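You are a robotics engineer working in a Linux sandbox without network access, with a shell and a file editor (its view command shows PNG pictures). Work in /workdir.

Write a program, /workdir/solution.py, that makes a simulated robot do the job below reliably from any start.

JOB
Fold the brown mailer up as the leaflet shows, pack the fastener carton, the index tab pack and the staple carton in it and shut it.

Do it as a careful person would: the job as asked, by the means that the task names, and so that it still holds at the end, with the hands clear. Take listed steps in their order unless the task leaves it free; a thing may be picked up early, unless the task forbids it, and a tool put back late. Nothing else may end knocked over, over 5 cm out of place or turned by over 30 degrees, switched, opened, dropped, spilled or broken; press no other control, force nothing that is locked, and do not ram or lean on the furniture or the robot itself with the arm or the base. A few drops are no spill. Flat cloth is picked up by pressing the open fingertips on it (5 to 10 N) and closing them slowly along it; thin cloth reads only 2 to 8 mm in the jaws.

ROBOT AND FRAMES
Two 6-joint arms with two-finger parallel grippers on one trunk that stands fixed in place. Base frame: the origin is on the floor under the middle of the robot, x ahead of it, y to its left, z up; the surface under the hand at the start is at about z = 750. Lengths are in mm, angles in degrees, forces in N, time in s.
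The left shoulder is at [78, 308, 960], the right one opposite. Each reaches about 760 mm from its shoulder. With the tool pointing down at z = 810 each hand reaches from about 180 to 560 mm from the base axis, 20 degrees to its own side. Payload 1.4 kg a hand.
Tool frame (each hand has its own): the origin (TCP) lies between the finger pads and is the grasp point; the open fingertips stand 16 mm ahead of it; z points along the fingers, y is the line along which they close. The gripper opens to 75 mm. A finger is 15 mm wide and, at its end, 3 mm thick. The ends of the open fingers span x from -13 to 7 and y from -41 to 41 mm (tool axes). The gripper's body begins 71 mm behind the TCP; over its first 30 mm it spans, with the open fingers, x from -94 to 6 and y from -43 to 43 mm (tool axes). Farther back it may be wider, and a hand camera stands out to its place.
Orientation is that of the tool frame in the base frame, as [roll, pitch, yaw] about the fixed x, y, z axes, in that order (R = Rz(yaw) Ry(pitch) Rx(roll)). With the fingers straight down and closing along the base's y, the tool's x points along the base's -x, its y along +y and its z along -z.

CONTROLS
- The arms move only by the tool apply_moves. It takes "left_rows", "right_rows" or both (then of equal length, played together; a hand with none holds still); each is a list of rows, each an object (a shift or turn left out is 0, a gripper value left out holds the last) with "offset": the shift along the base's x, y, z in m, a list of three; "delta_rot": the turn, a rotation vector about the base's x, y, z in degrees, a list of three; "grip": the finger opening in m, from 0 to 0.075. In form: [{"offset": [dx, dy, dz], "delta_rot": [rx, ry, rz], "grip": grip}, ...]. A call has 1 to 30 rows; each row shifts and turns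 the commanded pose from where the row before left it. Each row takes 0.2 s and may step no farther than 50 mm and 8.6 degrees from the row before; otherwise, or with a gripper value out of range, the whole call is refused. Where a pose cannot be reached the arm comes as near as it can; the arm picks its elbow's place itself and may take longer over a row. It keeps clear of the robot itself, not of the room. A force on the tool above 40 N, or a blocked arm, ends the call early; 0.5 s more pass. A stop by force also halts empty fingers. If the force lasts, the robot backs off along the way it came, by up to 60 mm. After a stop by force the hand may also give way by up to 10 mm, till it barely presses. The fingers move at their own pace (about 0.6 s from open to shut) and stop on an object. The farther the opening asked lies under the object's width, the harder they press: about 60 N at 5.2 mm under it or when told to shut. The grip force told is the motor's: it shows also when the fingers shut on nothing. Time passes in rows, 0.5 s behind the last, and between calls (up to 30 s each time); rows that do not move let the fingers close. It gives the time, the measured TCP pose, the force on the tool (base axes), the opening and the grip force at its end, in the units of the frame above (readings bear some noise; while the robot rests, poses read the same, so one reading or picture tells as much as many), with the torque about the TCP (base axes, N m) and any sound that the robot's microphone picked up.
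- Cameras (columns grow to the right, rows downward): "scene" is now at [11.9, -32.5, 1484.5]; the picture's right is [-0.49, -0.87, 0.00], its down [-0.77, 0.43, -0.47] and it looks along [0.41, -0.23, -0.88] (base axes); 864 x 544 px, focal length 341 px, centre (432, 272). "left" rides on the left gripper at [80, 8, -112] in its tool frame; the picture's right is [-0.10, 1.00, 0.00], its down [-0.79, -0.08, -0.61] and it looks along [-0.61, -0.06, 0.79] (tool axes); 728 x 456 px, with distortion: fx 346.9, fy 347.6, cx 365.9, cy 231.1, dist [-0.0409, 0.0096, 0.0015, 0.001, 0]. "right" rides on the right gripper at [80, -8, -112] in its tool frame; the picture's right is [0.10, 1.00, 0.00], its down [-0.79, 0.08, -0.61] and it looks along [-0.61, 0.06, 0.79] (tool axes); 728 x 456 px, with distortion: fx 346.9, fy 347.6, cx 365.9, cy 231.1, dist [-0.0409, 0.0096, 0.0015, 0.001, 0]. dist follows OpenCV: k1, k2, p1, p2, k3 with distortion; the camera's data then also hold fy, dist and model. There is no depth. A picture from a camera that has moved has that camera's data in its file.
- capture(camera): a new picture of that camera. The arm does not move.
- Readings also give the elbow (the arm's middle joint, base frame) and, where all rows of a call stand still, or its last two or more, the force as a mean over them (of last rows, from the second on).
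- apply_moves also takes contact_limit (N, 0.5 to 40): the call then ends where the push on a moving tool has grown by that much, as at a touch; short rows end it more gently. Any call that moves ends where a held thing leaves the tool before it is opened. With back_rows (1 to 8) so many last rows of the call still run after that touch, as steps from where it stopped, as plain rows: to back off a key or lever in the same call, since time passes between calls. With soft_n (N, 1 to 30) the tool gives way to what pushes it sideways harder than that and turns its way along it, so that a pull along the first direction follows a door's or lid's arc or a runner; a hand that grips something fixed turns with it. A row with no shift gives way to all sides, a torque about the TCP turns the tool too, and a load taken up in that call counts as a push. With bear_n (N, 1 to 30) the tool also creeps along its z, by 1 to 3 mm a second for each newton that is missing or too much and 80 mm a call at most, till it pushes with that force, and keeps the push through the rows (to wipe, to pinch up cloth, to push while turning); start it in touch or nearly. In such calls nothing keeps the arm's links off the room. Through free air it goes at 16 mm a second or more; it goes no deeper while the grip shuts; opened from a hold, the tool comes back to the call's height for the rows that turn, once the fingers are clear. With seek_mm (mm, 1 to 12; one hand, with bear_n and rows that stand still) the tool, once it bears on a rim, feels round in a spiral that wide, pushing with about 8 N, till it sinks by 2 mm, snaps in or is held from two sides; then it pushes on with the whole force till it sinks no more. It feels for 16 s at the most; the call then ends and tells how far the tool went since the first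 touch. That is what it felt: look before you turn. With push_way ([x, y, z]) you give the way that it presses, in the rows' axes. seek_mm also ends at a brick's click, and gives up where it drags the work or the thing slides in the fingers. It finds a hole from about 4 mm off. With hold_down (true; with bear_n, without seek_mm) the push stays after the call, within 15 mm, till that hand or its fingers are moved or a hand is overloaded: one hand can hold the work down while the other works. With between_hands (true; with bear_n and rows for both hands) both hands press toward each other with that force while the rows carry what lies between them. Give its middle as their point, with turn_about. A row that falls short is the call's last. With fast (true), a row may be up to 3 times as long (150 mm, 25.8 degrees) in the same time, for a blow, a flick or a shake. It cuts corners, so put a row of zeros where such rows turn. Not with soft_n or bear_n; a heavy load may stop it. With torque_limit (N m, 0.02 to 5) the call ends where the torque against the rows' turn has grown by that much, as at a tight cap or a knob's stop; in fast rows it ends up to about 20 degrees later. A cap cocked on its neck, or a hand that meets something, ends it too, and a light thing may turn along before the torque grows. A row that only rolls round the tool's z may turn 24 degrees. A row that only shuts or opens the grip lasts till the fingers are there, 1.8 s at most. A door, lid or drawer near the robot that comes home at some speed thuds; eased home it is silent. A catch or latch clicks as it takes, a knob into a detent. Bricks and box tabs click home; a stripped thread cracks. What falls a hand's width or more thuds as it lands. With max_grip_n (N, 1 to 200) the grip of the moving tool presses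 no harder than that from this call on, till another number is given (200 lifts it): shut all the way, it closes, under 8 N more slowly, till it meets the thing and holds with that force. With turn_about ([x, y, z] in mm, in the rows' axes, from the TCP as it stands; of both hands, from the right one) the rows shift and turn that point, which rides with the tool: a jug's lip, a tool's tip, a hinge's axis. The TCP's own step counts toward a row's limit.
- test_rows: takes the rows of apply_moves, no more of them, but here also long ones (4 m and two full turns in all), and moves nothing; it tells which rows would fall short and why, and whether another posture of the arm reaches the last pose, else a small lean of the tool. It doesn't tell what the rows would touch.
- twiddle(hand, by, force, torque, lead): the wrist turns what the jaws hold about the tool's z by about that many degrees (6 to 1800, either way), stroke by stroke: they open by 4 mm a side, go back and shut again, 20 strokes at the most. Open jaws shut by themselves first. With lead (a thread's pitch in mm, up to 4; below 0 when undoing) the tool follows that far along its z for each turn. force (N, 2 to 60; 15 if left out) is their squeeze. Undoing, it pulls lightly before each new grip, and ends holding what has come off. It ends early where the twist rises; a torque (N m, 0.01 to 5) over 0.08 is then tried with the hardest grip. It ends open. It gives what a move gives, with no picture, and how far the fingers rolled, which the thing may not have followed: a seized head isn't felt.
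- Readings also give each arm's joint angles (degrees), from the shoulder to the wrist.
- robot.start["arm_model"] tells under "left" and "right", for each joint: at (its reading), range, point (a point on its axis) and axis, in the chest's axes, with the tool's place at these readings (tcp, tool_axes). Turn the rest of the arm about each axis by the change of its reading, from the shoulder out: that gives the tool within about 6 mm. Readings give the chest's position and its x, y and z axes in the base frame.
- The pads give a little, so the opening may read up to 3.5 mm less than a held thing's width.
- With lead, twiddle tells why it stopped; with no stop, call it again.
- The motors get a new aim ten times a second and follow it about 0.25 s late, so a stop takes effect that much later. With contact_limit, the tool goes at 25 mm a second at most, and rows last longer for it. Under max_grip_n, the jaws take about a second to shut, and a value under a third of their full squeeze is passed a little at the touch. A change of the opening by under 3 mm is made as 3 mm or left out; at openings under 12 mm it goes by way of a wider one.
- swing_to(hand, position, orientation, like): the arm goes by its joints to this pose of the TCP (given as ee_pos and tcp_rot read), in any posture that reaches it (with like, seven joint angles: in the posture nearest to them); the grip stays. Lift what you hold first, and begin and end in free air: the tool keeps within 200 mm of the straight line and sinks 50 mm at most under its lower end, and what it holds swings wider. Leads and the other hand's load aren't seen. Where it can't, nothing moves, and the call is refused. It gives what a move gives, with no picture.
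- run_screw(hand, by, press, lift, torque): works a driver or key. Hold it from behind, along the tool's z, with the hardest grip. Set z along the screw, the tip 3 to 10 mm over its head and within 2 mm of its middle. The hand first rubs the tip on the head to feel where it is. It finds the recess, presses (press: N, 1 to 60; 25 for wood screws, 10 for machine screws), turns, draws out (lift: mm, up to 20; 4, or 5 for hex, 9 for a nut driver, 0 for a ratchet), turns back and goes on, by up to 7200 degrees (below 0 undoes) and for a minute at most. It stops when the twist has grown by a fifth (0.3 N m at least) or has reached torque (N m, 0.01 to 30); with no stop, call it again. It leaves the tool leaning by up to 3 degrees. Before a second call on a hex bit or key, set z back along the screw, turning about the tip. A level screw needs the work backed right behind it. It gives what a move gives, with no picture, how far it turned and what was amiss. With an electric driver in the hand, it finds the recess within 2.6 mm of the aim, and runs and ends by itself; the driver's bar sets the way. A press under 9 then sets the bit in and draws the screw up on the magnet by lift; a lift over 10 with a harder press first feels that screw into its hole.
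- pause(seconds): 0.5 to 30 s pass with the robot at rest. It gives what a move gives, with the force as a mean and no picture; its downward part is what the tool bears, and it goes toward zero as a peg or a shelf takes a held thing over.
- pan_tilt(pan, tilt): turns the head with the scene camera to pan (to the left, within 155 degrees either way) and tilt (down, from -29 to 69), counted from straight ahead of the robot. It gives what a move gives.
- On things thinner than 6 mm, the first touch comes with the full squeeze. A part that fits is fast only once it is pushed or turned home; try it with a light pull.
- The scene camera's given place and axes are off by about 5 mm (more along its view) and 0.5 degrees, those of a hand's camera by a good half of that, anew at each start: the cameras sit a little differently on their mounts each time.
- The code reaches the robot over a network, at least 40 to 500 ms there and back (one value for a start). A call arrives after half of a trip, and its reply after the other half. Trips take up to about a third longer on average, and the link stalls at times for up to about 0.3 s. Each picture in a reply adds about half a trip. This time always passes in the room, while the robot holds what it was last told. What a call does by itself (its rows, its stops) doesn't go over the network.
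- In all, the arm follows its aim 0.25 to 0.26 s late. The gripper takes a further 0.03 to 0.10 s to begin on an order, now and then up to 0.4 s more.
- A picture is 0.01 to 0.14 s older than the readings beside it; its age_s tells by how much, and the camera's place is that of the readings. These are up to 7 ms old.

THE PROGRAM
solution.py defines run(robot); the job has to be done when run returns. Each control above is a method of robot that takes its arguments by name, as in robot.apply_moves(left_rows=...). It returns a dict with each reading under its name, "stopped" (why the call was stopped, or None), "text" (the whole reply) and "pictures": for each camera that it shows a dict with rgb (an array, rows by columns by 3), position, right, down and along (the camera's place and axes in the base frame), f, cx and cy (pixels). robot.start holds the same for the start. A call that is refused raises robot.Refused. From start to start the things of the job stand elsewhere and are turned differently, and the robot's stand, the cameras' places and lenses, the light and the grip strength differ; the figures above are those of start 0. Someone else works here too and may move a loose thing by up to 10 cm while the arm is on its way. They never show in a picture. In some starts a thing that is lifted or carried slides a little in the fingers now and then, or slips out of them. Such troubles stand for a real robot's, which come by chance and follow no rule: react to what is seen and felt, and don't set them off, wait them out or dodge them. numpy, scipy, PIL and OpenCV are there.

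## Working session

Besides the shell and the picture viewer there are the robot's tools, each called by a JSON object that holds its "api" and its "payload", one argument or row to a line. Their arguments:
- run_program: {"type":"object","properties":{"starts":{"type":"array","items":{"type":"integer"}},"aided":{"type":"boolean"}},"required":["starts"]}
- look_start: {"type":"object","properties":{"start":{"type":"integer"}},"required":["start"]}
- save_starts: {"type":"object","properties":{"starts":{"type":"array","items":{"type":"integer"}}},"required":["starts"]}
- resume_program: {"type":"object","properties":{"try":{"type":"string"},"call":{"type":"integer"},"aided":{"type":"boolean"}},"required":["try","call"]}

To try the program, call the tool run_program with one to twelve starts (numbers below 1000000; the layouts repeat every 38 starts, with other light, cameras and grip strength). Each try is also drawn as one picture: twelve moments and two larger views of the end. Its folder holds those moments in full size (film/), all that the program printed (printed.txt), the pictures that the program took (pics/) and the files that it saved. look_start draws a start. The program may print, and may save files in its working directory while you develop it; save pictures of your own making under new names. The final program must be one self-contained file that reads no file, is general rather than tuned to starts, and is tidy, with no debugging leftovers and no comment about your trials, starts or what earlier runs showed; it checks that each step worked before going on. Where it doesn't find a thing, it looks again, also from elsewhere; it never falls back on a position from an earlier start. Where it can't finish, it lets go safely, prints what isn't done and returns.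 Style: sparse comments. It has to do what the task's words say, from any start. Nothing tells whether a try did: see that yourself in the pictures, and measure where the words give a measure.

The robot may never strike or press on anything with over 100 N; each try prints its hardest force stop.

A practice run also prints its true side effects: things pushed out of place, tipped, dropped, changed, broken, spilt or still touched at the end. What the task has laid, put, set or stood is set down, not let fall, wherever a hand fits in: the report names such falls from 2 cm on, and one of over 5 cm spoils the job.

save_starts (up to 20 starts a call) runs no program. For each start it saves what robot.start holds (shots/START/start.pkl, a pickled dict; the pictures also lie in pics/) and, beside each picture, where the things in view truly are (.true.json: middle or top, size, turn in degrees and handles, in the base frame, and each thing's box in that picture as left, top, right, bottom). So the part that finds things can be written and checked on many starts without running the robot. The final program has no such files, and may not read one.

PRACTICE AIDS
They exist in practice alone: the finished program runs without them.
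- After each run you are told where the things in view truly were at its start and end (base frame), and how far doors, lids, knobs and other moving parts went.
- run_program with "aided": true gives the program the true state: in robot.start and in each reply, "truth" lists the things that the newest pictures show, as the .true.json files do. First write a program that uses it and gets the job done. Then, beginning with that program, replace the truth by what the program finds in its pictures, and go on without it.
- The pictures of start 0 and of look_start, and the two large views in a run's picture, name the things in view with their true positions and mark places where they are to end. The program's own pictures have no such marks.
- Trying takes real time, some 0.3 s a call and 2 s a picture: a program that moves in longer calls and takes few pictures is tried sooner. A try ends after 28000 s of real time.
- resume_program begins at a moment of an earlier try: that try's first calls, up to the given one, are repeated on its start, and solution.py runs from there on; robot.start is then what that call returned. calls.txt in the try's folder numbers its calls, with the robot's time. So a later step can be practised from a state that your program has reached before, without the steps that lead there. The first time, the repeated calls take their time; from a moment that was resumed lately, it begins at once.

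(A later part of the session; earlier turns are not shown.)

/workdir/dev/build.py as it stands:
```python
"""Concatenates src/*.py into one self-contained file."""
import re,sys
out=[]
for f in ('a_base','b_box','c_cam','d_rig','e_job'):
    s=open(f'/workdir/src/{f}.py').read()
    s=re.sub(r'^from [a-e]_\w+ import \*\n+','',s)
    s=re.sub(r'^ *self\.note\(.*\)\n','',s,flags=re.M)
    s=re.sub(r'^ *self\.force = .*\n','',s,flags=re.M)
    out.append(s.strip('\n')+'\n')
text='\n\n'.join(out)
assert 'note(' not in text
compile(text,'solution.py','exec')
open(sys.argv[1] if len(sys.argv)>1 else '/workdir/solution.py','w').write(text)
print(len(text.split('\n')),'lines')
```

{"api": "run_program", "payload": {
  "starts": [120,121,123,124,125],
  "aided": true
}}

```text
start 120: the program ran to its end; ended at 874 s after 399 calls; force stops 0; side effects: mailer left side is still touched; mailer left inner is still touched; mailer right roll is still touched; picture: runs/083_start120/film.png
truly, at the start (base frame, mm): brown mailer middle [433.0, -245.0, 751.0], turned -97.0 degrees; fastener carton middle [390.0, 190.0, 766.0], turned -93.0 degrees; brown mailer inside top [436.0, -246.0, 753.0], turned -97.0 degrees; index tab pack middle [475.0, 190.0, 766.0], turned -90.0 degrees; staple carton middle [560.0, 190.0, 766.0], turned -87.0 degrees; brown mailer left front ear middle [356.0, -120.0, 751.0], turned to -0.0 degrees (shut 90.0, open 0.0); brown mailer front wall middle [341.0, -234.0, 751.0], turned to 0.0 degrees (shut 90.0, open 0.0); brown mailer left outer wall middle [448.0, -118.0, 751.0], turned to -0.0 degrees (shut 90.0, open 0.0); brown mailer left wall top middle [452.0, -80.0, 751.0], turned to 0.0 degrees (shut 90.0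, open 0.0); brown mailer left inner wall middle [456.0, -43.0, 751.0], turned to 0.0 degrees (shut 90.0, open 0.0); brown mailer right front ear middle [329.0, -349.0, 751.0], turned to -0.0 degrees (shut 90.0, open 0.0); brown mailer left back ear middle [536.0, -141.0, 751.0], turned to 0.0 degrees (shut 90.0, open 0.0); brown mailer back wall middle [524.0, -256.0, 751.0], turned to -0.0 degrees (shut 90.0, open 0.0); brown mailer right outer wall middle [417.0, -372.0, 751.0], turned to -0.0 degrees (shut 90.0, open 0.0); brown mailer right wall top middle [413.0, -410.0, 751.0], turned to 0.0 degrees (shut 90.0, open 0.0); brown mailer right back ear middle [509.0, -370.0, 751.0], turned to 0.0 degrees (shut 90.0, open 0.0)
truly, at the end (base frame, mm): brown mailer middle [389.0, -89.0, 751.0], turned -90.0 degrees; fastener carton middle [390.0, 190.0, 766.0], turned -93.0 degrees; brown mailer inside top [393.0, -89.0, 753.0], turned -90.0 degrees; staple carton middle [560.0, 190.0, 766.0], turned -87.0 degrees; brown mailer right inner wall middle [389.0, -175.0, 787.0], turned to 96.5 degrees (shut 90.0, open 0.0); brown mailer right outer wall middle [389.0, -182.0, 786.0], turned to 90.4 degrees (shut 90.0, open 0.0); brown mailer right back ear middle [422.0, -179.0, 785.0], turned to 90.4 degrees (shut 90.0, open 0.0); brown mailer left front ear middle [355.0, 0.0, 785.0], turned to 89.9 degrees (shut 90.0, open 0.0); brown mailer right wall top middle [389.0, -179.0, 821.0], turned to 82.9 degrees (shut 90.0, open 0.0); brown mailer right front ear middle [357.0, -179.0, 785.0], turned to 90.3 degrees (shut 90.0, open 0.0); brown mailer back wall middle [447.0, -89.0, 786.0], turned to 88.2 degrees (shut 90.0, open 0.0); brown mailer left lid wing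 middle [450.0, 19.0, 876.0], turned to 0.0 degrees (shut 90.0, open 0.0); brown mailer front wall middle [330.0, -90.0, 786.0], turned to 88.3 degrees (shut 90.0, open 0.0); brown mailer right lid wing middle [451.0, -197.0, 876.0], turned to -0.0 degrees (shut 90.0, open 0.0); brown mailer lid middle [451.0, -89.0, 876.0], turned to -0.6 degrees (shut 90.0, open 0.0); brown mailer tuck flap middle [454.0, -89.0, 963.0], turned to 0.2 degrees (shut 90.0, open 0.0)
truly, parts that move: brown mailer left front ear turns from 90 (shut) to 0 (open) degrees: -0 at the start, -55.2 to 159.8 on the way, 89.9 at the end; brown mailer front wall turns from 90 (shut) to 0 (open) degrees: 0 at the start, 0 to 154.1 on the way, 88.3 at the end; brown mailer left outer wall turns from 90 (shut) to 0 (open) degrees: -0 at the start, -1.6 to 90.5 on the way, 90.3 at the end; brown mailer left wall top turns from 90 (shut) to 0 (open) degrees: 0 at the start, 0 to 98 on the way, 84.9 at the end; brown mailer left inner wall turns from 90 (shut) to 0 (open) degrees: 0 at the start, 0 to 110.3 on the way, 95.5 at the end; brown mailer right front ear turns from 90 (shut) to 0 (open) degrees: -0 at the start, -50.3 to 160.3 on the way, 90.3 at the end; brown mailer left back ear turns from 90 (shut) to 0 (open) degrees: 0 at the start, -0.9 to 161.2 on the way, 89.9 at the end; brown mailer back wall turns from 90 (shut) to 0 (open) degrees: -0 at the start, -0 to 91.6 on the way, 88.2 at the end

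start 121: the program ran to its end; ended at 879 s after 407 calls; force stops 0; side effects: mailer right side is still touched; mailer left side is still touched; mailer left inner is still touched; mailer right roll is still touched; picture: runs/083_start121/film.png
truly, at the start (base frame, mm): brown mailer middle [325.0, -214.0, 751.0], turned -99.0 degrees; fastener carton middle [340.0, 140.0, 766.0], turned -93.0 degrees; brown mailer inside top [329.0, -215.0, 753.0], turned -99.0 degrees; index tab pack middle [425.0, 140.0, 766.0], turned -90.0 degrees; staple carton middle [510.0, 140.0, 766.0], turned -87.0 degrees; brown mailer back wall middle [416.0, -229.0, 751.0], turned to -0.0 degrees (shut 90.0, open 0.0); brown mailer left outer wall middle [346.0, -88.0, 751.0], turned to -0.0 degrees (shut 90.0, open 0.0); brown mailer left back ear middle [433.0, -115.0, 751.0], turned to 0.0 degrees (shut 90.0, open 0.0); brown mailer front wall middle [235.0, -200.0, 751.0], turned to 0.0 degrees (shut 90.0, open 0.0); brown mailer left wall top middle [352.0, -51.0, 751.0], turned to 0.0 degrees (shut 90.0, open 0.0); brown mailer left front ear middle [254.0, -86.0, 751.0], turned to -0.0 degrees (shut 90.0, open 0.0); brown mailer left inner wall middle [358.0, -14.0, 751.0], turned to 0.0 degrees (shut 90.0, open 0.0); brown mailer right outer wall middle [305.0, -341.0, 751.0], turned to -0.0 degrees (shut 90.0, open 0.0); brown mailer lid middle [505.0, -244.0, 751.0], turned to -0.0 degrees (shut 90.0, open 0.0); brown mailer right back ear middle [396.0, -343.0, 751.0], turned to 0.0 degrees (shut 90.0, open 0.0); brown mailer left lid wing middle [523.0, -137.0, 751.0], turned to 0.0 degrees (shut 90.0, open 0.0)
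truly, at the end (base frame, mm): brown mailer middle [386.0, -101.0, 751.0], turned -91.0 degrees; fastener carton middle [340.0, 140.0, 766.0], turned -93.0 degrees; brown mailer inside top [390.0, -101.0, 753.0], turned -91.0 degrees; brown mailer left outer wall middle [387.0, -8.0, 786.0], turned to 90.3 degrees (shut 90.0, open 0.0); brown mailer right inner wall middle [384.0, -187.0, 787.0], turned to 94.9 degrees (shut 90.0, open 0.0); brown mailer right outer wall middle [384.0, -194.0, 786.0], turned to 90.3 degrees (shut 90.0, open 0.0); brown mailer right back ear middle [416.0, -191.0, 785.0], turned to 90.2 degrees (shut 90.0, open 0.0); brown mailer left front ear middle [355.0, -10.0, 785.0], turned to 89.9 degrees (shut 90.0, open 0.0); brown mailer right wall top middle [384.0, -190.0, 821.0], turned to 84.5 degrees (shut 90.0, open 0.0); brown mailer right front ear middle [351.0, -190.0, 785.0], turned to 90.3 degrees (shut 90.0, open 0.0); brown mailer back wall middle [444.0, -102.0, 786.0], turned to 88.5 degrees (shut 90.0, open 0.0); brown mailer left lid wing middle [449.0, 6.0, 876.0], turned to 0.0 degrees (shut 90.0, open 0.0); brown mailer front wall middle [327.0, -99.0, 786.0], turned to 88.7 degrees (shut 90.0, open 0.0); brown mailer right lid wing middle [445.0, -210.0, 876.0], turned to -0.0 degrees (shut 90.0, open 0.0); brown mailer lid middle [447.0, -102.0, 876.0], turned to -0.6 degrees (shut 90.0, open 0.0); goods board middle [425.0, 140.0, 754.0], turned -90.0 degrees
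truly, parts that move: brown mailer back wall turns from 90 (shut) to 0 (open) degrees: -0 at the start, -0 to 92.4 on the way, 88.5 at the end; brown mailer left outer wall turns from 90 (shut) to 0 (open) degrees: -0 at the start, -1.5 to 90.4 on the way, 90.3 at the end; brown mailer left back ear turns from 90 (shut) to 0 (open) degrees: 0 at the start, -0.1 to 160.9 on the way, 89.9 at the end; brown mailer front wall turns from 90 (shut) to 0 (open) degrees: 0 at the start, 0 to 154.1 on the way, 88.7 at the end; brown mailer left wall top turns from 90 (shut) to 0 (open) degrees: 0 at the start, -0.3 to 98.1 on the way, 85.8 at the end; brown mailer left front ear turns from 90 (shut) to 0 (open) degrees: -0 at the start, -55 to 158.2 on the way, 89.9 at the end; brown mailer left inner wall turns from 90 (shut) to 0 (open) degrees: 0 at the start, -0.2 to 110 on the way, 94.6 at the end; brown mailer right outer wall turns from 90 (shut) to 0 (open) degrees: -0 at the start, -0.2 to 90.4 on the way, 90.3 at the end

start 123: the program ran to its end; ended at 678 s after 346 calls; force stops 0; side effects: mailer right side is still touched; mailer right inner is still touched; mailer right roll is still touched; picture: runs/083_start123/film.png
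truly, at the start (base frame, mm): brown mailer middle [469.0, -154.0, 751.0], turned -89.0 degrees; fastener carton middle [446.0, 197.0, 766.0], turned -95.0 degrees; brown mailer inside top [473.0, -154.0, 753.0], turned -89.0 degrees; index tab pack middle [531.0, 195.0, 766.0], turned -91.0 degrees; staple carton middle [616.0, 193.0, 766.0], turned -88.0 degrees; brown mailer front wall middle [378.0, -155.0, 751.0], turned to 0.0 degrees (shut 90.0, open 0.0); brown mailer left front ear middle [377.0, -40.0, 751.0], turned to -0.0 degrees (shut 90.0, open 0.0); brown mailer right front ear middle [380.0, -271.0, 751.0], turned to -0.0 degrees (shut 90.0, open 0.0); brown mailer left outer wall middle [468.0, -26.0, 751.0], turned to -0.0 degrees (shut 90.0, open 0.0); brown mailer left wall top middle [467.0, 12.0, 751.0], turned to 0.0 degrees (shut 90.0, open 0.0); brown mailer left inner wall middle [467.0, 49.0, 751.0], turned to 0.0 degrees (shut 90.0, open 0.0); brown mailer right outer wall middle [471.0, -282.0, 751.0], turned to -0.0 degrees (shut 90.0, open 0.0); brown mailer back wall middle [562.0, -153.0, 751.0], turned to -0.0 degrees (shut 90.0, open 0.0); brown mailer left back ear middle [559.0, -37.0, 751.0], turned to 0.0 degrees (shut 90.0, open 0.0); brown mailer right wall top middle [472.0, -320.0, 751.0], turned to 0.0 degrees (shut 90.0, open 0.0); brown mailer right inner wall middle [472.0, -357.0, 751.0], turned to 0.0 degrees (shut 90.0, open 0.0)
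truly, at the end (base frame, mm): brown mailer middle [398.0, -101.0, 752.0], turned -92.0 degrees; fastener carton middle [446.0, 197.0, 766.0], turned -95.0 degrees; brown mailer inside top [402.0, -101.0, 753.0], turned -92.0 degrees; index tab pack middle [531.0, 195.0, 766.0], turned -91.0 degrees; staple carton middle [616.0, 193.0, 766.0], turned -88.0 degrees; brown mailer right outer wall middle [396.0, -194.0, 786.0], turned to 90.0 degrees (shut 90.0, open 0.0); brown mailer right inner wall middle [396.0, -188.0, 788.0], turned to 98.9 degrees (shut 90.0, open 0.0); brown mailer right back ear middle [428.0, -192.0, 785.0], turned to 89.6 degrees (shut 90.0, open 0.0); brown mailer right front ear middle [363.0, -190.0, 785.0], turned to 89.6 degrees (shut 90.0, open 0.0); brown mailer right wall top middle [396.0, -191.0, 821.0], turned to 81.5 degrees (shut 90.0, open 0.0); brown mailer back wall middle [456.0, -103.0, 786.0], turned to 89.3 degrees (shut 90.0, open 0.0); brown mailer front wall middle [340.0, -99.0, 786.0], turned to 89.3 degrees (shut 90.0, open 0.0); brown mailer right lid wing middle [454.0, -210.0, 876.0], turned to 0.0 degrees (shut 90.0, open 0.0); brown mailer lid middle [457.0, -103.0, 876.0], turned to -0.2 degrees (shut 90.0, open 0.0); brown mailer left inner wall middle [401.0, -15.0, 787.0], turned to 95.0 degrees (shut 90.0, open 0.0); brown mailer left front ear middle [368.0, -10.0, 785.0], turned to 89.5 degrees (shut 90.0, open 0.0)
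truly, parts that move: brown mailer front wall turns from 90 (shut) to 0 (open) degrees: 0 at the start, 0 to 154.5 on the way, 89.3 at the end; brown mailer left front ear turns from 90 (shut) to 0 (open) degrees: -0 at the start, -56.5 to 159.8 on the way, 89.5 at the end; brown mailer right front ear turns from 90 (shut) to 0 (open) degrees: -0 at the start, -51.9 to 162.2 on the way, 89.6 at the end; brown mailer left outer wall turns from 90 (shut) to 0 (open) degrees: -0 at the start, -0.5 to 90.3 on the way, 89.6 at the end; brown mailer left wall top turns from 90 (shut) to 0 (open) degrees: 0 at the start, 0 to 98 on the way, 84.4 at the end; brown mailer left inner wall turns from 90 (shut) to 0 (open) degrees: 0 at the start, 0 to 109.3 on the way, 95 at the end; brown mailer right outer wall turns from 90 (shut) to 0 (open) degrees: -0 at the start, -0 to 90.3 on the way, 90 at the end; brown mailer back wall turns from 90 (shut) to 0 (open) degrees: -0 at the start, -0 to 91.5 on the way, 89.3 at the end

start 124: the program ran to its end; ended at 707 s after 336 calls; force stops 0; side effects: mailer left side is still touched; mailer left inner is still touched; mailer right roll is still touched; picture: runs/083_start124/film.png
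truly, at the start (base frame, mm): brown mailer middle [385.0, -183.0, 751.0], turned -72.0 degrees; fastener carton middle [339.0, 251.0, 766.0], turned -95.0 degrees; brown mailer inside top [388.0, -182.0, 753.0], turned -72.0 degrees; index tab pack middle [424.0, 249.0, 766.0], turned -91.0 degrees; staple carton middle [509.0, 247.0, 766.0], turned -88.0 degrees; brown mailer left front ear middle [263.0, -101.0, 751.0], turned to -0.0 degrees (shut 90.0, open 0.0); brown mailer left outer wall middle [345.0, -62.0, 751.0], turned to -0.0 degrees (shut 90.0, open 0.0); brown mailer left wall top middle [333.0, -26.0, 751.0], turned to 0.0 degrees (shut 90.0, open 0.0); brown mailer left inner wall middle [322.0, 10.0, 751.0], turned to 0.0 degrees (shut 90.0, open 0.0); brown mailer front wall middle [297.0, -212.0, 751.0], turned to 0.0 degrees (shut 90.0, open 0.0); brown mailer left back ear middle [435.0, -45.0, 751.0], turned to 0.0 degrees (shut 90.0, open 0.0); goods board middle [424.0, 249.0, 754.0], turned -91.0 degrees; brown mailer back wall middle [472.0, -155.0, 751.0], turned to -0.0 degrees (shut 90.0, open 0.0); brown mailer left lid wing middle [525.0, -25.0, 751.0], turned to 0.0 degrees (shut 90.0, open 0.0); brown mailer right front ear middle [334.0, -321.0, 751.0], turned to -0.0 degrees (shut 90.0, open 0.0); brown mailer right outer wall middle [424.0, -305.0, 751.0], turned to -0.0 degrees (shut 90.0, open 0.0)
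truly, at the end (base frame, mm): brown mailer middle [401.0, -102.0, 751.0], turned -92.0 degrees; fastener carton middle [339.0, 251.0, 766.0], turned -95.0 degrees; brown mailer inside top [405.0, -102.0, 753.0], turned -92.0 degrees; index tab pack middle [424.0, 249.0, 766.0], turned -91.0 degrees; brown mailer right outer wall middle [398.0, -195.0, 786.0], turned to 89.7 degrees (shut 90.0, open 0.0); brown mailer right inner wall middle [399.0, -188.0, 788.0], turned to 98.9 degrees (shut 90.0, open 0.0); brown mailer right back ear middle [432.0, -193.0, 786.0], turned to 89.5 degrees (shut 90.0, open 0.0); brown mailer left front ear middle [371.0, -11.0, 785.0], turned to 89.9 degrees (shut 90.0, open 0.0); brown mailer right wall top middle [398.0, -192.0, 821.0], turned to 80.4 degrees (shut 90.0, open 0.0); brown mailer right front ear middle [366.0, -191.0, 785.0], turned to 89.5 degrees (shut 90.0, open 0.0); brown mailer back wall middle [460.0, -103.0, 786.0], turned to 87.6 degrees (shut 90.0, open 0.0); brown mailer left lid wing middle [467.0, 4.0, 876.0], turned to 0.0 degrees (shut 90.0, open 0.0); brown mailer front wall middle [343.0, -100.0, 786.0], turned to 88.1 degrees (shut 90.0, open 0.0); brown mailer right lid wing middle [461.0, -211.0, 876.0], turned to 0.0 degrees (shut 90.0, open 0.0); brown mailer lid middle [464.0, -104.0, 876.0], turned to -0.0 degrees (shut 90.0, open 0.0); brown mailer tuck flap middle [468.0, -104.0, 963.0], turned to 0.1 degrees (shut 90.0, open 0.0)
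truly, parts that move: brown mailer left front ear turns from 90 (shut) to 0 (open) degrees: -0 at the start, -55.4 to 159 on the way, 89.9 at the end; brown mailer left outer wall turns from 90 (shut) to 0 (open) degrees: -0 at the start, -1.4 to 90.4 on the way, 90.3 at the end; brown mailer left wall top turns from 90 (shut) to 0 (open) degrees: 0 at the start, -0.2 to 97.6 on the way, 81.6 at the end; brown mailer left inner wall turns from 90 (shut) to 0 (open) degrees: 0 at the start, 0 to 109.5 on the way, 98.8 at the end; brown mailer front wall turns from 90 (shut) to 0 (open) degrees: 0 at the start, 0 to 154.2 on the way, 88.1 at the end; brown mailer left back ear turns from 90 (shut) to 0 (open) degrees: 0 at the start, 0 to 162 on the way, 89.9 at the end; brown mailer back wall turns from 90 (shut) to 0 (open) degrees: -0 at the start, -0 to 92.4 on the way, 87.6 at the end; brown mailer left lid wing turns from 90 (shut) to 0 (open) degrees: 0 at the start, 0 to 0.1 on the way, 0 at the end

start 125: the program ran to its end; ended at 713 s after 354 calls; force stops 0; side effects: mailer left side is still touched; mailer left inner is still touched; mailer right roll is still touched; picture: runs/083_start125/film.png
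truly, at the start (base frame, mm): brown mailer middle [436.0, -132.0, 751.0], turned -90.0 degrees; fastener carton middle [390.0, 290.0, 766.0], turned -93.0 degrees; brown mailer inside top [440.0, -132.0, 753.0], turned -90.0 degrees; index tab pack middle [475.0, 290.0, 766.0], turned -90.0 degrees; staple carton middle [560.0, 290.0, 766.0], turned -87.0 degrees; brown mailer left front ear middle [345.0, -16.0, 751.0], turned to -0.0 degrees (shut 90.0, open 0.0); brown mailer front wall middle [344.0, -132.0, 751.0], turned to 0.0 degrees (shut 90.0, open 0.0); brown mailer left inner wall middle [435.0, 72.0, 751.0], turned to 0.0 degrees (shut 90.0, open 0.0); goods board middle [475.0, 290.0, 754.0], turned -90.0 degrees; brown mailer left outer wall middle [435.0, -4.0, 751.0], turned to -0.0 degrees (shut 90.0, open 0.0); brown mailer left wall top middle [435.0, 34.0, 751.0], turned to 0.0 degrees (shut 90.0, open 0.0); brown mailer right front ear middle [345.0, -247.0, 751.0], turned to -0.0 degrees (shut 90.0, open 0.0); brown mailer right outer wall middle [436.0, -260.0, 751.0], turned to -0.0 degrees (shut 90.0, open 0.0); brown mailer left back ear middle [526.0, -16.0, 751.0], turned to 0.0 degrees (shut 90.0, open 0.0); brown mailer back wall middle [528.0, -131.0, 751.0], turned to -0.0 degrees (shut 90.0, open 0.0); stationery drawer middle [414.0, 300.0, 637.0], slid to 0.0 (shut 0.0, open 270.0)
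truly, at the end (base frame, mm): brown mailer middle [388.0, -97.0, 751.0], turned -91.0 degrees; fastener carton middle [390.0, 290.0, 766.0], turned -93.0 degrees; brown mailer inside top [392.0, -97.0, 753.0], turned -91.0 degrees; brown mailer left outer wall middle [389.0, -4.0, 786.0], turned to 90.3 degrees (shut 90.0, open 0.0); brown mailer right outer wall middle [387.0, -190.0, 786.0], turned to 90.4 degrees (shut 90.0, open 0.0); brown mailer right inner wall middle [387.0, -183.0, 787.0], turned to 97.0 degrees (shut 90.0, open 0.0); brown mailer right back ear middle [420.0, -187.0, 785.0], turned to 90.3 degrees (shut 90.0, open 0.0); brown mailer left front ear middle [357.0, -7.0, 785.0], turned to 89.9 degrees (shut 90.0, open 0.0); brown mailer right wall top middle [387.0, -186.0, 821.0], turned to 82.3 degrees (shut 90.0, open 0.0); brown mailer right front ear middle [355.0, -187.0, 785.0], turned to 90.2 degrees (shut 90.0, open 0.0); brown mailer left lid wing middle [451.0, 10.0, 876.0], turned to 0.1 degrees (shut 90.0, open 0.0); brown mailer back wall middle [447.0, -98.0, 786.0], turned to 88.5 degrees (shut 90.0, open 0.0); brown mailer right lid wing middle [449.0, -205.0, 876.0], turned to 0.0 degrees (shut 90.0, open 0.0); brown mailer front wall middle [330.0, -96.0, 786.0], turned to 88.6 degrees (shut 90.0, open 0.0); brown mailer lid middle [450.0, -98.0, 876.0], turned to -0.9 degrees (shut 90.0, open 0.0); brown mailer tuck flap middle [454.0, -98.0, 963.0], turned to 0.1 degrees (shut 90.0, open 0.0)
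truly, parts that move: brown mailer left front ear turns from 90 (shut) to 0 (open) degrees: -0 at the start, -53.8 to 160.3 on the way, 89.9 at the end; brown mailer front wall turns from 90 (shut) to 0 (open) degrees: 0 at the start, 0 to 153.7 on the way, 88.6 at the end; brown mailer left inner wall turns from 90 (shut) to 0 (open) degrees: 0 at the start, 0 to 109.7 on the way, 99.1 at the end; brown mailer left outer wall turns from 90 (shut) to 0 (open) degrees: -0 at the start, -1.4 to 90.5 on the way, 90.3 at the end; brown mailer left wall top turns from 90 (shut) to 0 (open) degrees: 0 at the start, 0 to 98.2 on the way, 81.3 at the end; brown mailer right front ear turns from 90 (shut) to 0 (open) degrees: -0 at the start, -49.2 to 157 on the way, 90.2 at the end; brown mailer right outer wall turns from 90 (shut) to 0 (open) degrees: -0 at the start, -0 to 90.4 on the way, 90.4 at the end; brown mailer left back ear turns from 90 (shut) to 0 (open) degrees: 0 at the start, 0 to 162.6 on the way, 89.9 at the end
```

```bash
cd /workdir && cp old/solution_074.py solution.py; for r in runs/083_*; do echo "== $r"; grep -E "FAULT|Trouble|Not done|The mailer|^TB|peeled|checkpoint s[78]" $r/out.txt | cut -c1-130; done
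```

```text
== runs/083_start120
#90 219s peeled True: M=402,-220,786 -52 t36 F=8.3 B=36.1 lo=3.8 ro=3.3  L[-29.1  76.7  -6.4]o0 R[ 53.6 -82.9 115.9]o64
FAULT out
TB ease_back_wall:605 < fold_left_side:717 < fold_left_side:26 < wrapped:70
Trouble with the back wall and the left side: the back wall does not stand upright.
== checkpoint s7 at call 358
== checkpoint s8 at call 399
The mailer is folded, packed and shut.
== runs/083_start121
#106 250s peeled True: M=393,-224,786 -52 t37 F=8.2 B=36.7 lo=4.0 ro=3.4  L[-29.7  80.9  -5.8]o0 R[ 52.4 -80.8 116.8]o65
FAULT pivot
TB ease_back_wall:605 < fold_left_side:717 < fold_left_side:26 < wrapped:70
Trouble with the back wall and the left side: the back wall does not stand upright.
== checkpoint s7 at call 366
== checkpoint s8 at call 407
The mailer is folded, packed and shut.
== runs/083_start123
#83 179s peeled True: M=398,-228,786 -55 t37 F=8.0 B=36.8 lo=3.4 ro=3.0  L[-26.4  78.   -6.2]o0 R[ 53.6 -80.5 116.6]o65
== checkpoint s7 at call 282
FAULT curlR
TB roll_side:675 < fold_right_side:734 < wrapped:70
Trouble with the right side: the tabs of the right wall do not click home.
== checkpoint s8 at call 346
The mailer is folded, packed and shut.
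== runs/083_start124
#73 167s peeled True: M=402,-226,786 -54 t36 F=8.0 B=36.3 lo=3.1 ro=2.7  L[-26.4  74.2  -8.2]o0 R[ 55.2 -80.7 116.9]o64
FAULT curlL
TB roll_side:675 < fold_left_side:718 < fold_left_side:26 < wrapped:70
Trouble with the back wall and the left side: the tabs of the left wall do not click home.
== checkpoint s7 at call 299
== checkpoint s8 at call 336
The mailer is folded, packed and shut.
== runs/083_start125
#84 192s peeled True: M=405,-211,787 -52 t38 F=8.2 B=37.8 lo=3.8 ro=3.3  L[-28.8  79.9  -6. ]o0 R[ 55.  -79.6 119.3]o64
FAULT shove
== checkpoint s7 at call 315
== checkpoint s8 at call 354
The mailer is folded, packed and shut.
```

```bash
cd /workdir && python3 dev/build.py && python3 -m py_compile solution.py && wc solution.py && grep -nE "note|debug|truth|open\(|pickle|imwrite|start [0-9]" solution.py | head -20; python3 dev/dry.py 2>&1 | tail -5; cp solution.py old/solution_084.py; grep -E "click|pressed" runs/083_start12[34]/out.txt | head -20
```

```text
1977 lines
 1976 11463 90768 solution.py
## the left wing
behind; wing 14 0.0 0.0; wing 25 0.0 0.0; wing 36 0.0 0.0; wing 48 0.0 0.0; wing 60 0.0 0.0; wing 75 0.0 0.0; wing 90 0.0 0.0; squeezed; {'right': 'front'}

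## shutting the lid
above; pushed; lid 5.0 0.0 0.0; lid 11.0 0.0 0.0; lid 17.0 0.0 0.0; lid 23.0 0.0 0.0; lid 29.0 0.0 0.0; lid 35.0 0.0 0.0; lid 41.0 0.0 0.0; lid 47.0 0.0 0.0; lid 53.0 0.0 0.0; lid 59.0 0.0 0.0; lid 65.0 0.0 0.0; entered; tucked; down; pressed; {}
runs/083_start123/out.txt:   !! 279 heard: click, click
runs/083_start123/out.txt:#279 556s pressed 12 2: M=387,-240,751 -95 t0 B=87.7 rfe=96.1 rbe=88.2 lt=81.7 li=98.6  L[-90.9 -40.7  75.9]o9 R[93.3 28.8 39.1]o2
runs/083_start123/out.txt:Trouble with the right side: the tabs of the right wall do not click home.
runs/083_start123/out.txt:   !! 343 heard: click, click
runs/083_start123/out.txt:#343 674s pressed 12 2: M=398,-102,752 -92 t0 rt=80.6 li=95.0 ri=99.8  R[ 85.5 -39.5  77.6]o9
runs/083_start124/out.txt:Trouble with the back wall and the left side: the tabs of the left wall do not click home.
runs/083_start124/out.txt:   !! 296 heard: click, click
runs/083_start124/out.txt:#296 646s pressed 12 2: M=403,-232,751 -91 t0 F=88.1 B=83.0 rfe=95.3 lt=80.0 li=100.3  L[-88.9 -42.9  74.5]o9
runs/083_start124/out.txt:   !! 335 heard: click, click
```

{"api": "run_program", "payload": {
  "starts": [212,213,214,215,216,217,218,219,220,221,222,223]
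}}

```text
start 212: the program ran to its end; ended at 1221 s after 509 calls; force stops 0; side effects: none; picture: runs/084_start212/film.png
truly, at the start (base frame, mm): brown mailer middle [388.0, -265.0, 751.0], turned -48.0 degrees; fastener carton middle [337.0, 100.0, 766.0], turned -93.0 degrees; brown mailer inside top [391.0, -263.0, 753.0], turned -48.0 degrees; index tab pack middle [422.0, 100.0, 766.0], turned -90.0 degrees; staple carton middle [507.0, 101.0, 766.0], turned -86.0 degrees; brown mailer left outer wall middle [302.0, -170.0, 751.0], turned to -0.0 degrees (shut 90.0, open 0.0); brown mailer left wall top middle [277.0, -142.0, 751.0], turned to 0.0 degrees (shut 90.0, open 0.0); brown mailer left front ear middle [243.0, -240.0, 751.0], turned to -0.0 degrees (shut 90.0, open 0.0); brown mailer left inner wall middle [252.0, -114.0, 751.0], turned to 0.0 degrees (shut 90.0, open 0.0); brown mailer left back ear middle [378.0, -119.0, 751.0], turned to 0.0 degrees (shut 90.0, open 0.0); brown mailer front wall middle [320.0, -327.0, 751.0], turned to 0.0 degrees (shut 90.0, open 0.0); brown mailer back wall middle [456.0, -204.0, 751.0], turned to -0.0 degrees (shut 90.0, open 0.0); brown mailer left lid wing middle [452.0, -63.0, 751.0], turned to 0.0 degrees (shut 90.0, open 0.0); brown mailer lid middle [524.0, -144.0, 751.0], turned to 0.0 degrees (shut 90.0, open 0.0); brown mailer right front ear middle [398.0, -412.0, 751.0], turned to -0.0 degrees (shut 90.0, open 0.0); brown mailer right outer wall middle [473.0, -361.0, 751.0], turned to -0.0 degrees (shut 90.0, open 0.0)
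truly, at the end (base frame, mm): brown mailer middle [413.0, -107.0, 751.0], turned -81.0 degrees; staple carton middle [416.0, -110.0, 794.0], turned -80.0 degrees; brown mailer right front ear middle [394.0, -200.0, 785.0], turned to 89.5 degrees (shut 90.0, open 0.0); brown mailer right wall top middle [426.0, -196.0, 821.0], turned to 81.6 degrees (shut 90.0, open 0.0); brown mailer right outer wall middle [427.0, -199.0, 786.0], turned to 89.7 degrees (shut 90.0, open 0.0); brown mailer right inner wall middle [426.0, -192.0, 788.0], turned to 97.7 degrees (shut 90.0, open 0.0); brown mailer right lid wing middle [426.0, -184.0, 793.0], turned to 97.7 degrees (shut 90.0, open 0.0); brown mailer front wall middle [356.0, -115.0, 786.0], turned to 89.3 degrees (shut 90.0, open 0.0); brown mailer lid middle [413.0, -106.0, 818.0], turned to 91.3 degrees (shut 90.0, open 0.0); cleaning drawer middle [363.0, -700.0, 637.0], slid to 0.0 (shut 0.0, open 270.0); goods board middle [422.0, 100.0, 754.0], turned -90.0 degrees; brown mailer back wall middle [469.0, -98.0, 786.0], turned to 91.1 degrees (shut 90.0, open 0.0)
truly, parts that move: brown mailer left outer wall turns from 90 (shut) to 0 (open) degrees: -0 at the start, -1.5 to 90.5 on the way, 89.6 at the end; brown mailer left wall top turns from 90 (shut) to 0 (open) degrees: 0 at the start, -0.2 to 98 on the way, 83.4 at the end; brown mailer left front ear turns from 90 (shut) to 0 (open) degrees: -0 at the start, -54.2 to 158.6 on the way, 89.8 at the end; brown mailer left inner wall turns from 90 (shut) to 0 (open) degrees: 0 at the start, 0 to 109.9 on the way, 96 at the end; brown mailer left back ear turns from 90 (shut) to 0 (open) degrees: 0 at the start, -0.1 to 161 on the way, 89.5 at the end; brown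 mailer front wall turns from 90 (shut) to 0 (open) degrees: 0 at the start, 0 to 153.9 on the way, 89.3 at the end; brown mailer back wall turns from 90 (shut) to 0 (open) degrees: -0 at the start, -0 to 92.4 on the way, 91.1 at the end; brown mailer left lid wing turns from 90 (shut) to 0 (open) degrees: 0 at the start, 0 to 163.8 on the way, 96.1 at the end
The mailer is folded, packed and shut.

start 213: the program ran to its end; ended at 1141 s after 520 calls; force stops 0; side effects: none; picture: runs/084_start213/film.png
truly, at the start (base frame, mm): brown mailer middle [453.0, -165.0, 751.0], turned -87.0 degrees; fastener carton middle [395.0, 196.0, 766.0], turned -95.0 degrees; brown mailer inside top [457.0, -164.0, 753.0], turned -87.0 degrees; index tab pack middle [480.0, 194.0, 766.0], turned -91.0 degrees; staple carton middle [565.0, 192.0, 766.0], turned -88.0 degrees; brown mailer front wall middle [362.0, -170.0, 751.0], turned to 0.0 degrees (shut 90.0, open 0.0); brown mailer left front ear middle [356.0, -54.0, 751.0], turned to -0.0 degrees (shut 90.0, open 0.0); brown mailer right front ear middle [369.0, -285.0, 751.0], turned to -0.0 degrees (shut 90.0, open 0.0); brown mailer left outer wall middle [446.0, -37.0, 751.0], turned to -0.0 degrees (shut 90.0, open 0.0); brown mailer left wall top middle [444.0, 1.0, 751.0], turned to 0.0 degrees (shut 90.0, open 0.0); brown mailer right outer wall middle [460.0, -292.0, 751.0], turned to -0.0 degrees (shut 90.0, open 0.0); brown mailer left inner wall middle [442.0, 38.0, 751.0], turned to 0.0 degrees (shut 90.0, open 0.0); brown mailer back wall middle [545.0, -159.0, 751.0], turned to -0.0 degrees (shut 90.0, open 0.0); brown mailer right wall top middle [462.0, -330.0, 751.0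], turned to 0.0 degrees (shut 90.0, open 0.0); brown mailer left back ear middle [537.0, -44.0, 751.0], turned to 0.0 degrees (shut 90.0, open 0.0); brown mailer right inner wall middle [464.0, -367.0, 751.0], turned to 0.0 degrees (shut 90.0, open 0.0)
truly, at the end (base frame, mm): brown mailer middle [403.0, -108.0, 751.0], turned -81.0 degrees; staple carton middle [405.0, -116.0, 794.0], turned -80.0 degrees; brown mailer right front ear middle [385.0, -202.0, 785.0], turned to 89.5 degrees (shut 90.0, open 0.0); brown mailer right wall top middle [417.0, -197.0, 821.0], turned to 82.5 degrees (shut 90.0, open 0.0); brown mailer right outer wall middle [417.0, -201.0, 786.0], turned to 89.6 degrees (shut 90.0, open 0.0); brown mailer right inner wall middle [416.0, -194.0, 787.0], turned to 96.9 degrees (shut 90.0, open 0.0); brown mailer right lid wing middle [416.0, -186.0, 793.0], turned to 97.6 degrees (shut 90.0, open 0.0); brown mailer front wall middle [345.0, -117.0, 786.0], turned to 89.3 degrees (shut 90.0, open 0.0); cleaning drawer middle [413.0, -600.0, 637.0], slid to 0.0 (shut 0.0, open 270.0); brown mailer tuck flap middle [348.0, -117.0, 785.0], turned to 88.4 degrees (shut 90.0, open 0.0); goods board middle [480.0, 194.0, 754.0], turned -91.0 degrees; brown mailer lid middle [403.0, -108.0, 818.0], turned to 91.3 degrees (shut 90.0, open 0.0); stationery drawer middle [414.0, 200.0, 637.0], slid to 0.0 (shut 0.0, open 270.0); brown mailer back wall middle [459.0, -99.0, 786.0], turned to 91.1 degrees (shut 90.0, open 0.0)
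truly, parts that move: brown mailer front wall turns from 90 (shut) to 0 (open) degrees: 0 at the start, 0 to 154.2 on the way, 89.3 at the end; brown mailer left front ear turns from 90 (shut) to 0 (open) degrees: -0 at the start, -55.6 to 156.4 on the way, 89.7 at the end; brown mailer right front ear turns from 90 (shut) to 0 (open) degrees: -0 at the start, -50 to 163.6 on the way, 89.5 at the end; brown mailer left outer wall turns from 90 (shut) to 0 (open) degrees: -0 at the start, -1 to 90.4 on the way, 89.6 at the end; brown mailer left wall top turns from 90 (shut) to 0 (open) degrees: 0 at the start, 0 to 98.2 on the way, 85.2 at the end; brown mailer right outer wall turns from 90 (shut) to 0 (open) degrees: -0 at the start, -0.3 to 90.4 on the way, 89.6 at the end; brown mailer left inner wall turns from 90 (shut) to 0 (open) degrees: 0 at the start, 0 to 107.2 on the way, 94.2 at the end; brown mailer back wall turns from 90 (shut) to 0 (open) degrees: -0 at the start, -0 to 92.4 on the way, 91.1 at the end
The mailer is folded, packed and shut.

start 214: the program ran to its end; ended at 1213 s after 609 calls; force stops 0; side effects: none; picture: runs/084_start214/film.png
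truly, at the start (base frame, mm): brown mailer middle [407.0, -216.0, 751.0], turned -95.0 degrees; fastener carton middle [370.0, 152.0, 766.0], turned -93.0 degrees; brown mailer inside top [411.0, -217.0, 753.0], turned -95.0 degrees; index tab pack middle [455.0, 152.0, 766.0], turned -90.0 degrees; staple carton middle [540.0, 153.0, 766.0], turned -86.0 degrees; brown mailer front wall middle [315.0, -208.0, 751.0], turned to 0.0 degrees (shut 90.0, open 0.0); brown mailer left front ear middle [327.0, -93.0, 751.0], turned to -0.0 degrees (shut 90.0, open 0.0); brown mailer left outer wall middle [418.0, -89.0, 751.0], turned to -0.0 degrees (shut 90.0, open 0.0); brown mailer left wall top middle [421.0, -51.0, 751.0], turned to 0.0 degrees (shut 90.0, open 0.0); brown mailer right front ear middle [306.0, -323.0, 751.0], turned to -0.0 degrees (shut 90.0, open 0.0); brown mailer left inner wall middle [425.0, -14.0, 751.0], turned to 0.0 degrees (shut 90.0, open 0.0); brown mailer right outer wall middle [395.0, -344.0, 751.0], turned to -0.0 degrees (shut 90.0, open 0.0); brown mailer back wall middle [498.0, -224.0, 751.0], turned to -0.0 degrees (shut 90.0, open 0.0); brown mailer left back ear middle [507.0, -109.0, 751.0], turned to 0.0 degrees (shut 90.0, open 0.0); brown mailer right wall top middle [392.0, -381.0, 751.0], turned to 0.0 degrees (shut 90.0, open 0.0); brown mailer right back ear middle [487.0, -339.0, 751.0], turned to 0.0 degrees (shut 90.0, open 0.0)
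truly, at the end (base frame, mm): brown mailer middle [407.0, -100.0, 751.0], turned -77.0 degrees; staple carton middle [412.0, -99.0, 794.0], turned -79.0 degrees; brown mailer right front ear middle [395.0, -195.0, 785.0], turned to 89.5 degrees (shut 90.0, open 0.0); brown mailer right wall top middle [427.0, -188.0, 821.0], turned to 82.4 degrees (shut 90.0, open 0.0); brown mailer right outer wall middle [428.0, -191.0, 786.0], turned to 89.6 degrees (shut 90.0, open 0.0); brown mailer right inner wall middle [426.0, -184.0, 787.0], turned to 97.0 degrees (shut 90.0, open 0.0); brown mailer right lid wing middle [426.0, -177.0, 793.0], turned to 96.1 degrees (shut 90.0, open 0.0); brown mailer front wall middle [350.0, -113.0, 786.0], turned to 89.2 degrees (shut 90.0, open 0.0); brown mailer lid middle [407.0, -100.0, 818.0], turned to 91.4 degrees (shut 90.0, open 0.0); cleaning drawer middle [413.0, -650.0, 637.0], slid to 0.0 (shut 0.0, open 270.0); goods board middle [455.0, 152.0, 754.0], turned -90.0 degrees; brown mailer back wall middle [463.0, -87.0, 786.0], turned to 90.9 degrees (shut 90.0, open 0.0)
truly, parts that move: brown mailer front wall turns from 90 (shut) to 0 (open) degrees: 0 at the start, -0.8 to 154.1 on the way, 89.2 at the end; brown mailer left front ear turns from 90 (shut) to 0 (open) degrees: -0 at the start, -54.9 to 160 on the way, 89.9 at the end; brown mailer left outer wall turns from 90 (shut) to 0 (open) degrees: -0 at the start, -0.9 to 90.5 on the way, 89.6 at the end; brown mailer left wall top turns from 90 (shut) to 0 (open) degrees: 0 at the start, 0 to 98 on the way, 84.6 at the end; brown mailer right front ear turns from 90 (shut) to 0 (open) degrees: -0 at the start, -50.6 to 162 on the way, 89.5 at the end; brown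 mailer left inner wall turns from 90 (shut) to 0 (open) degrees: 0 at the start, 0 to 109 on the way, 94.8 at the end; brown mailer right outer wall turns from 90 (shut) to 0 (open) degrees: -0 at the start, -0 to 90.4 on the way, 89.6 at the end; brown mailer back wall turns from 90 (shut) to 0 (open) degrees: -0 at the start, -0 to 91.1 on the way, 90.9 at the end
Trouble with shutting the lid: the lid is not folded far enough.
Trouble with shutting the lid: the lid is not folded far enough.
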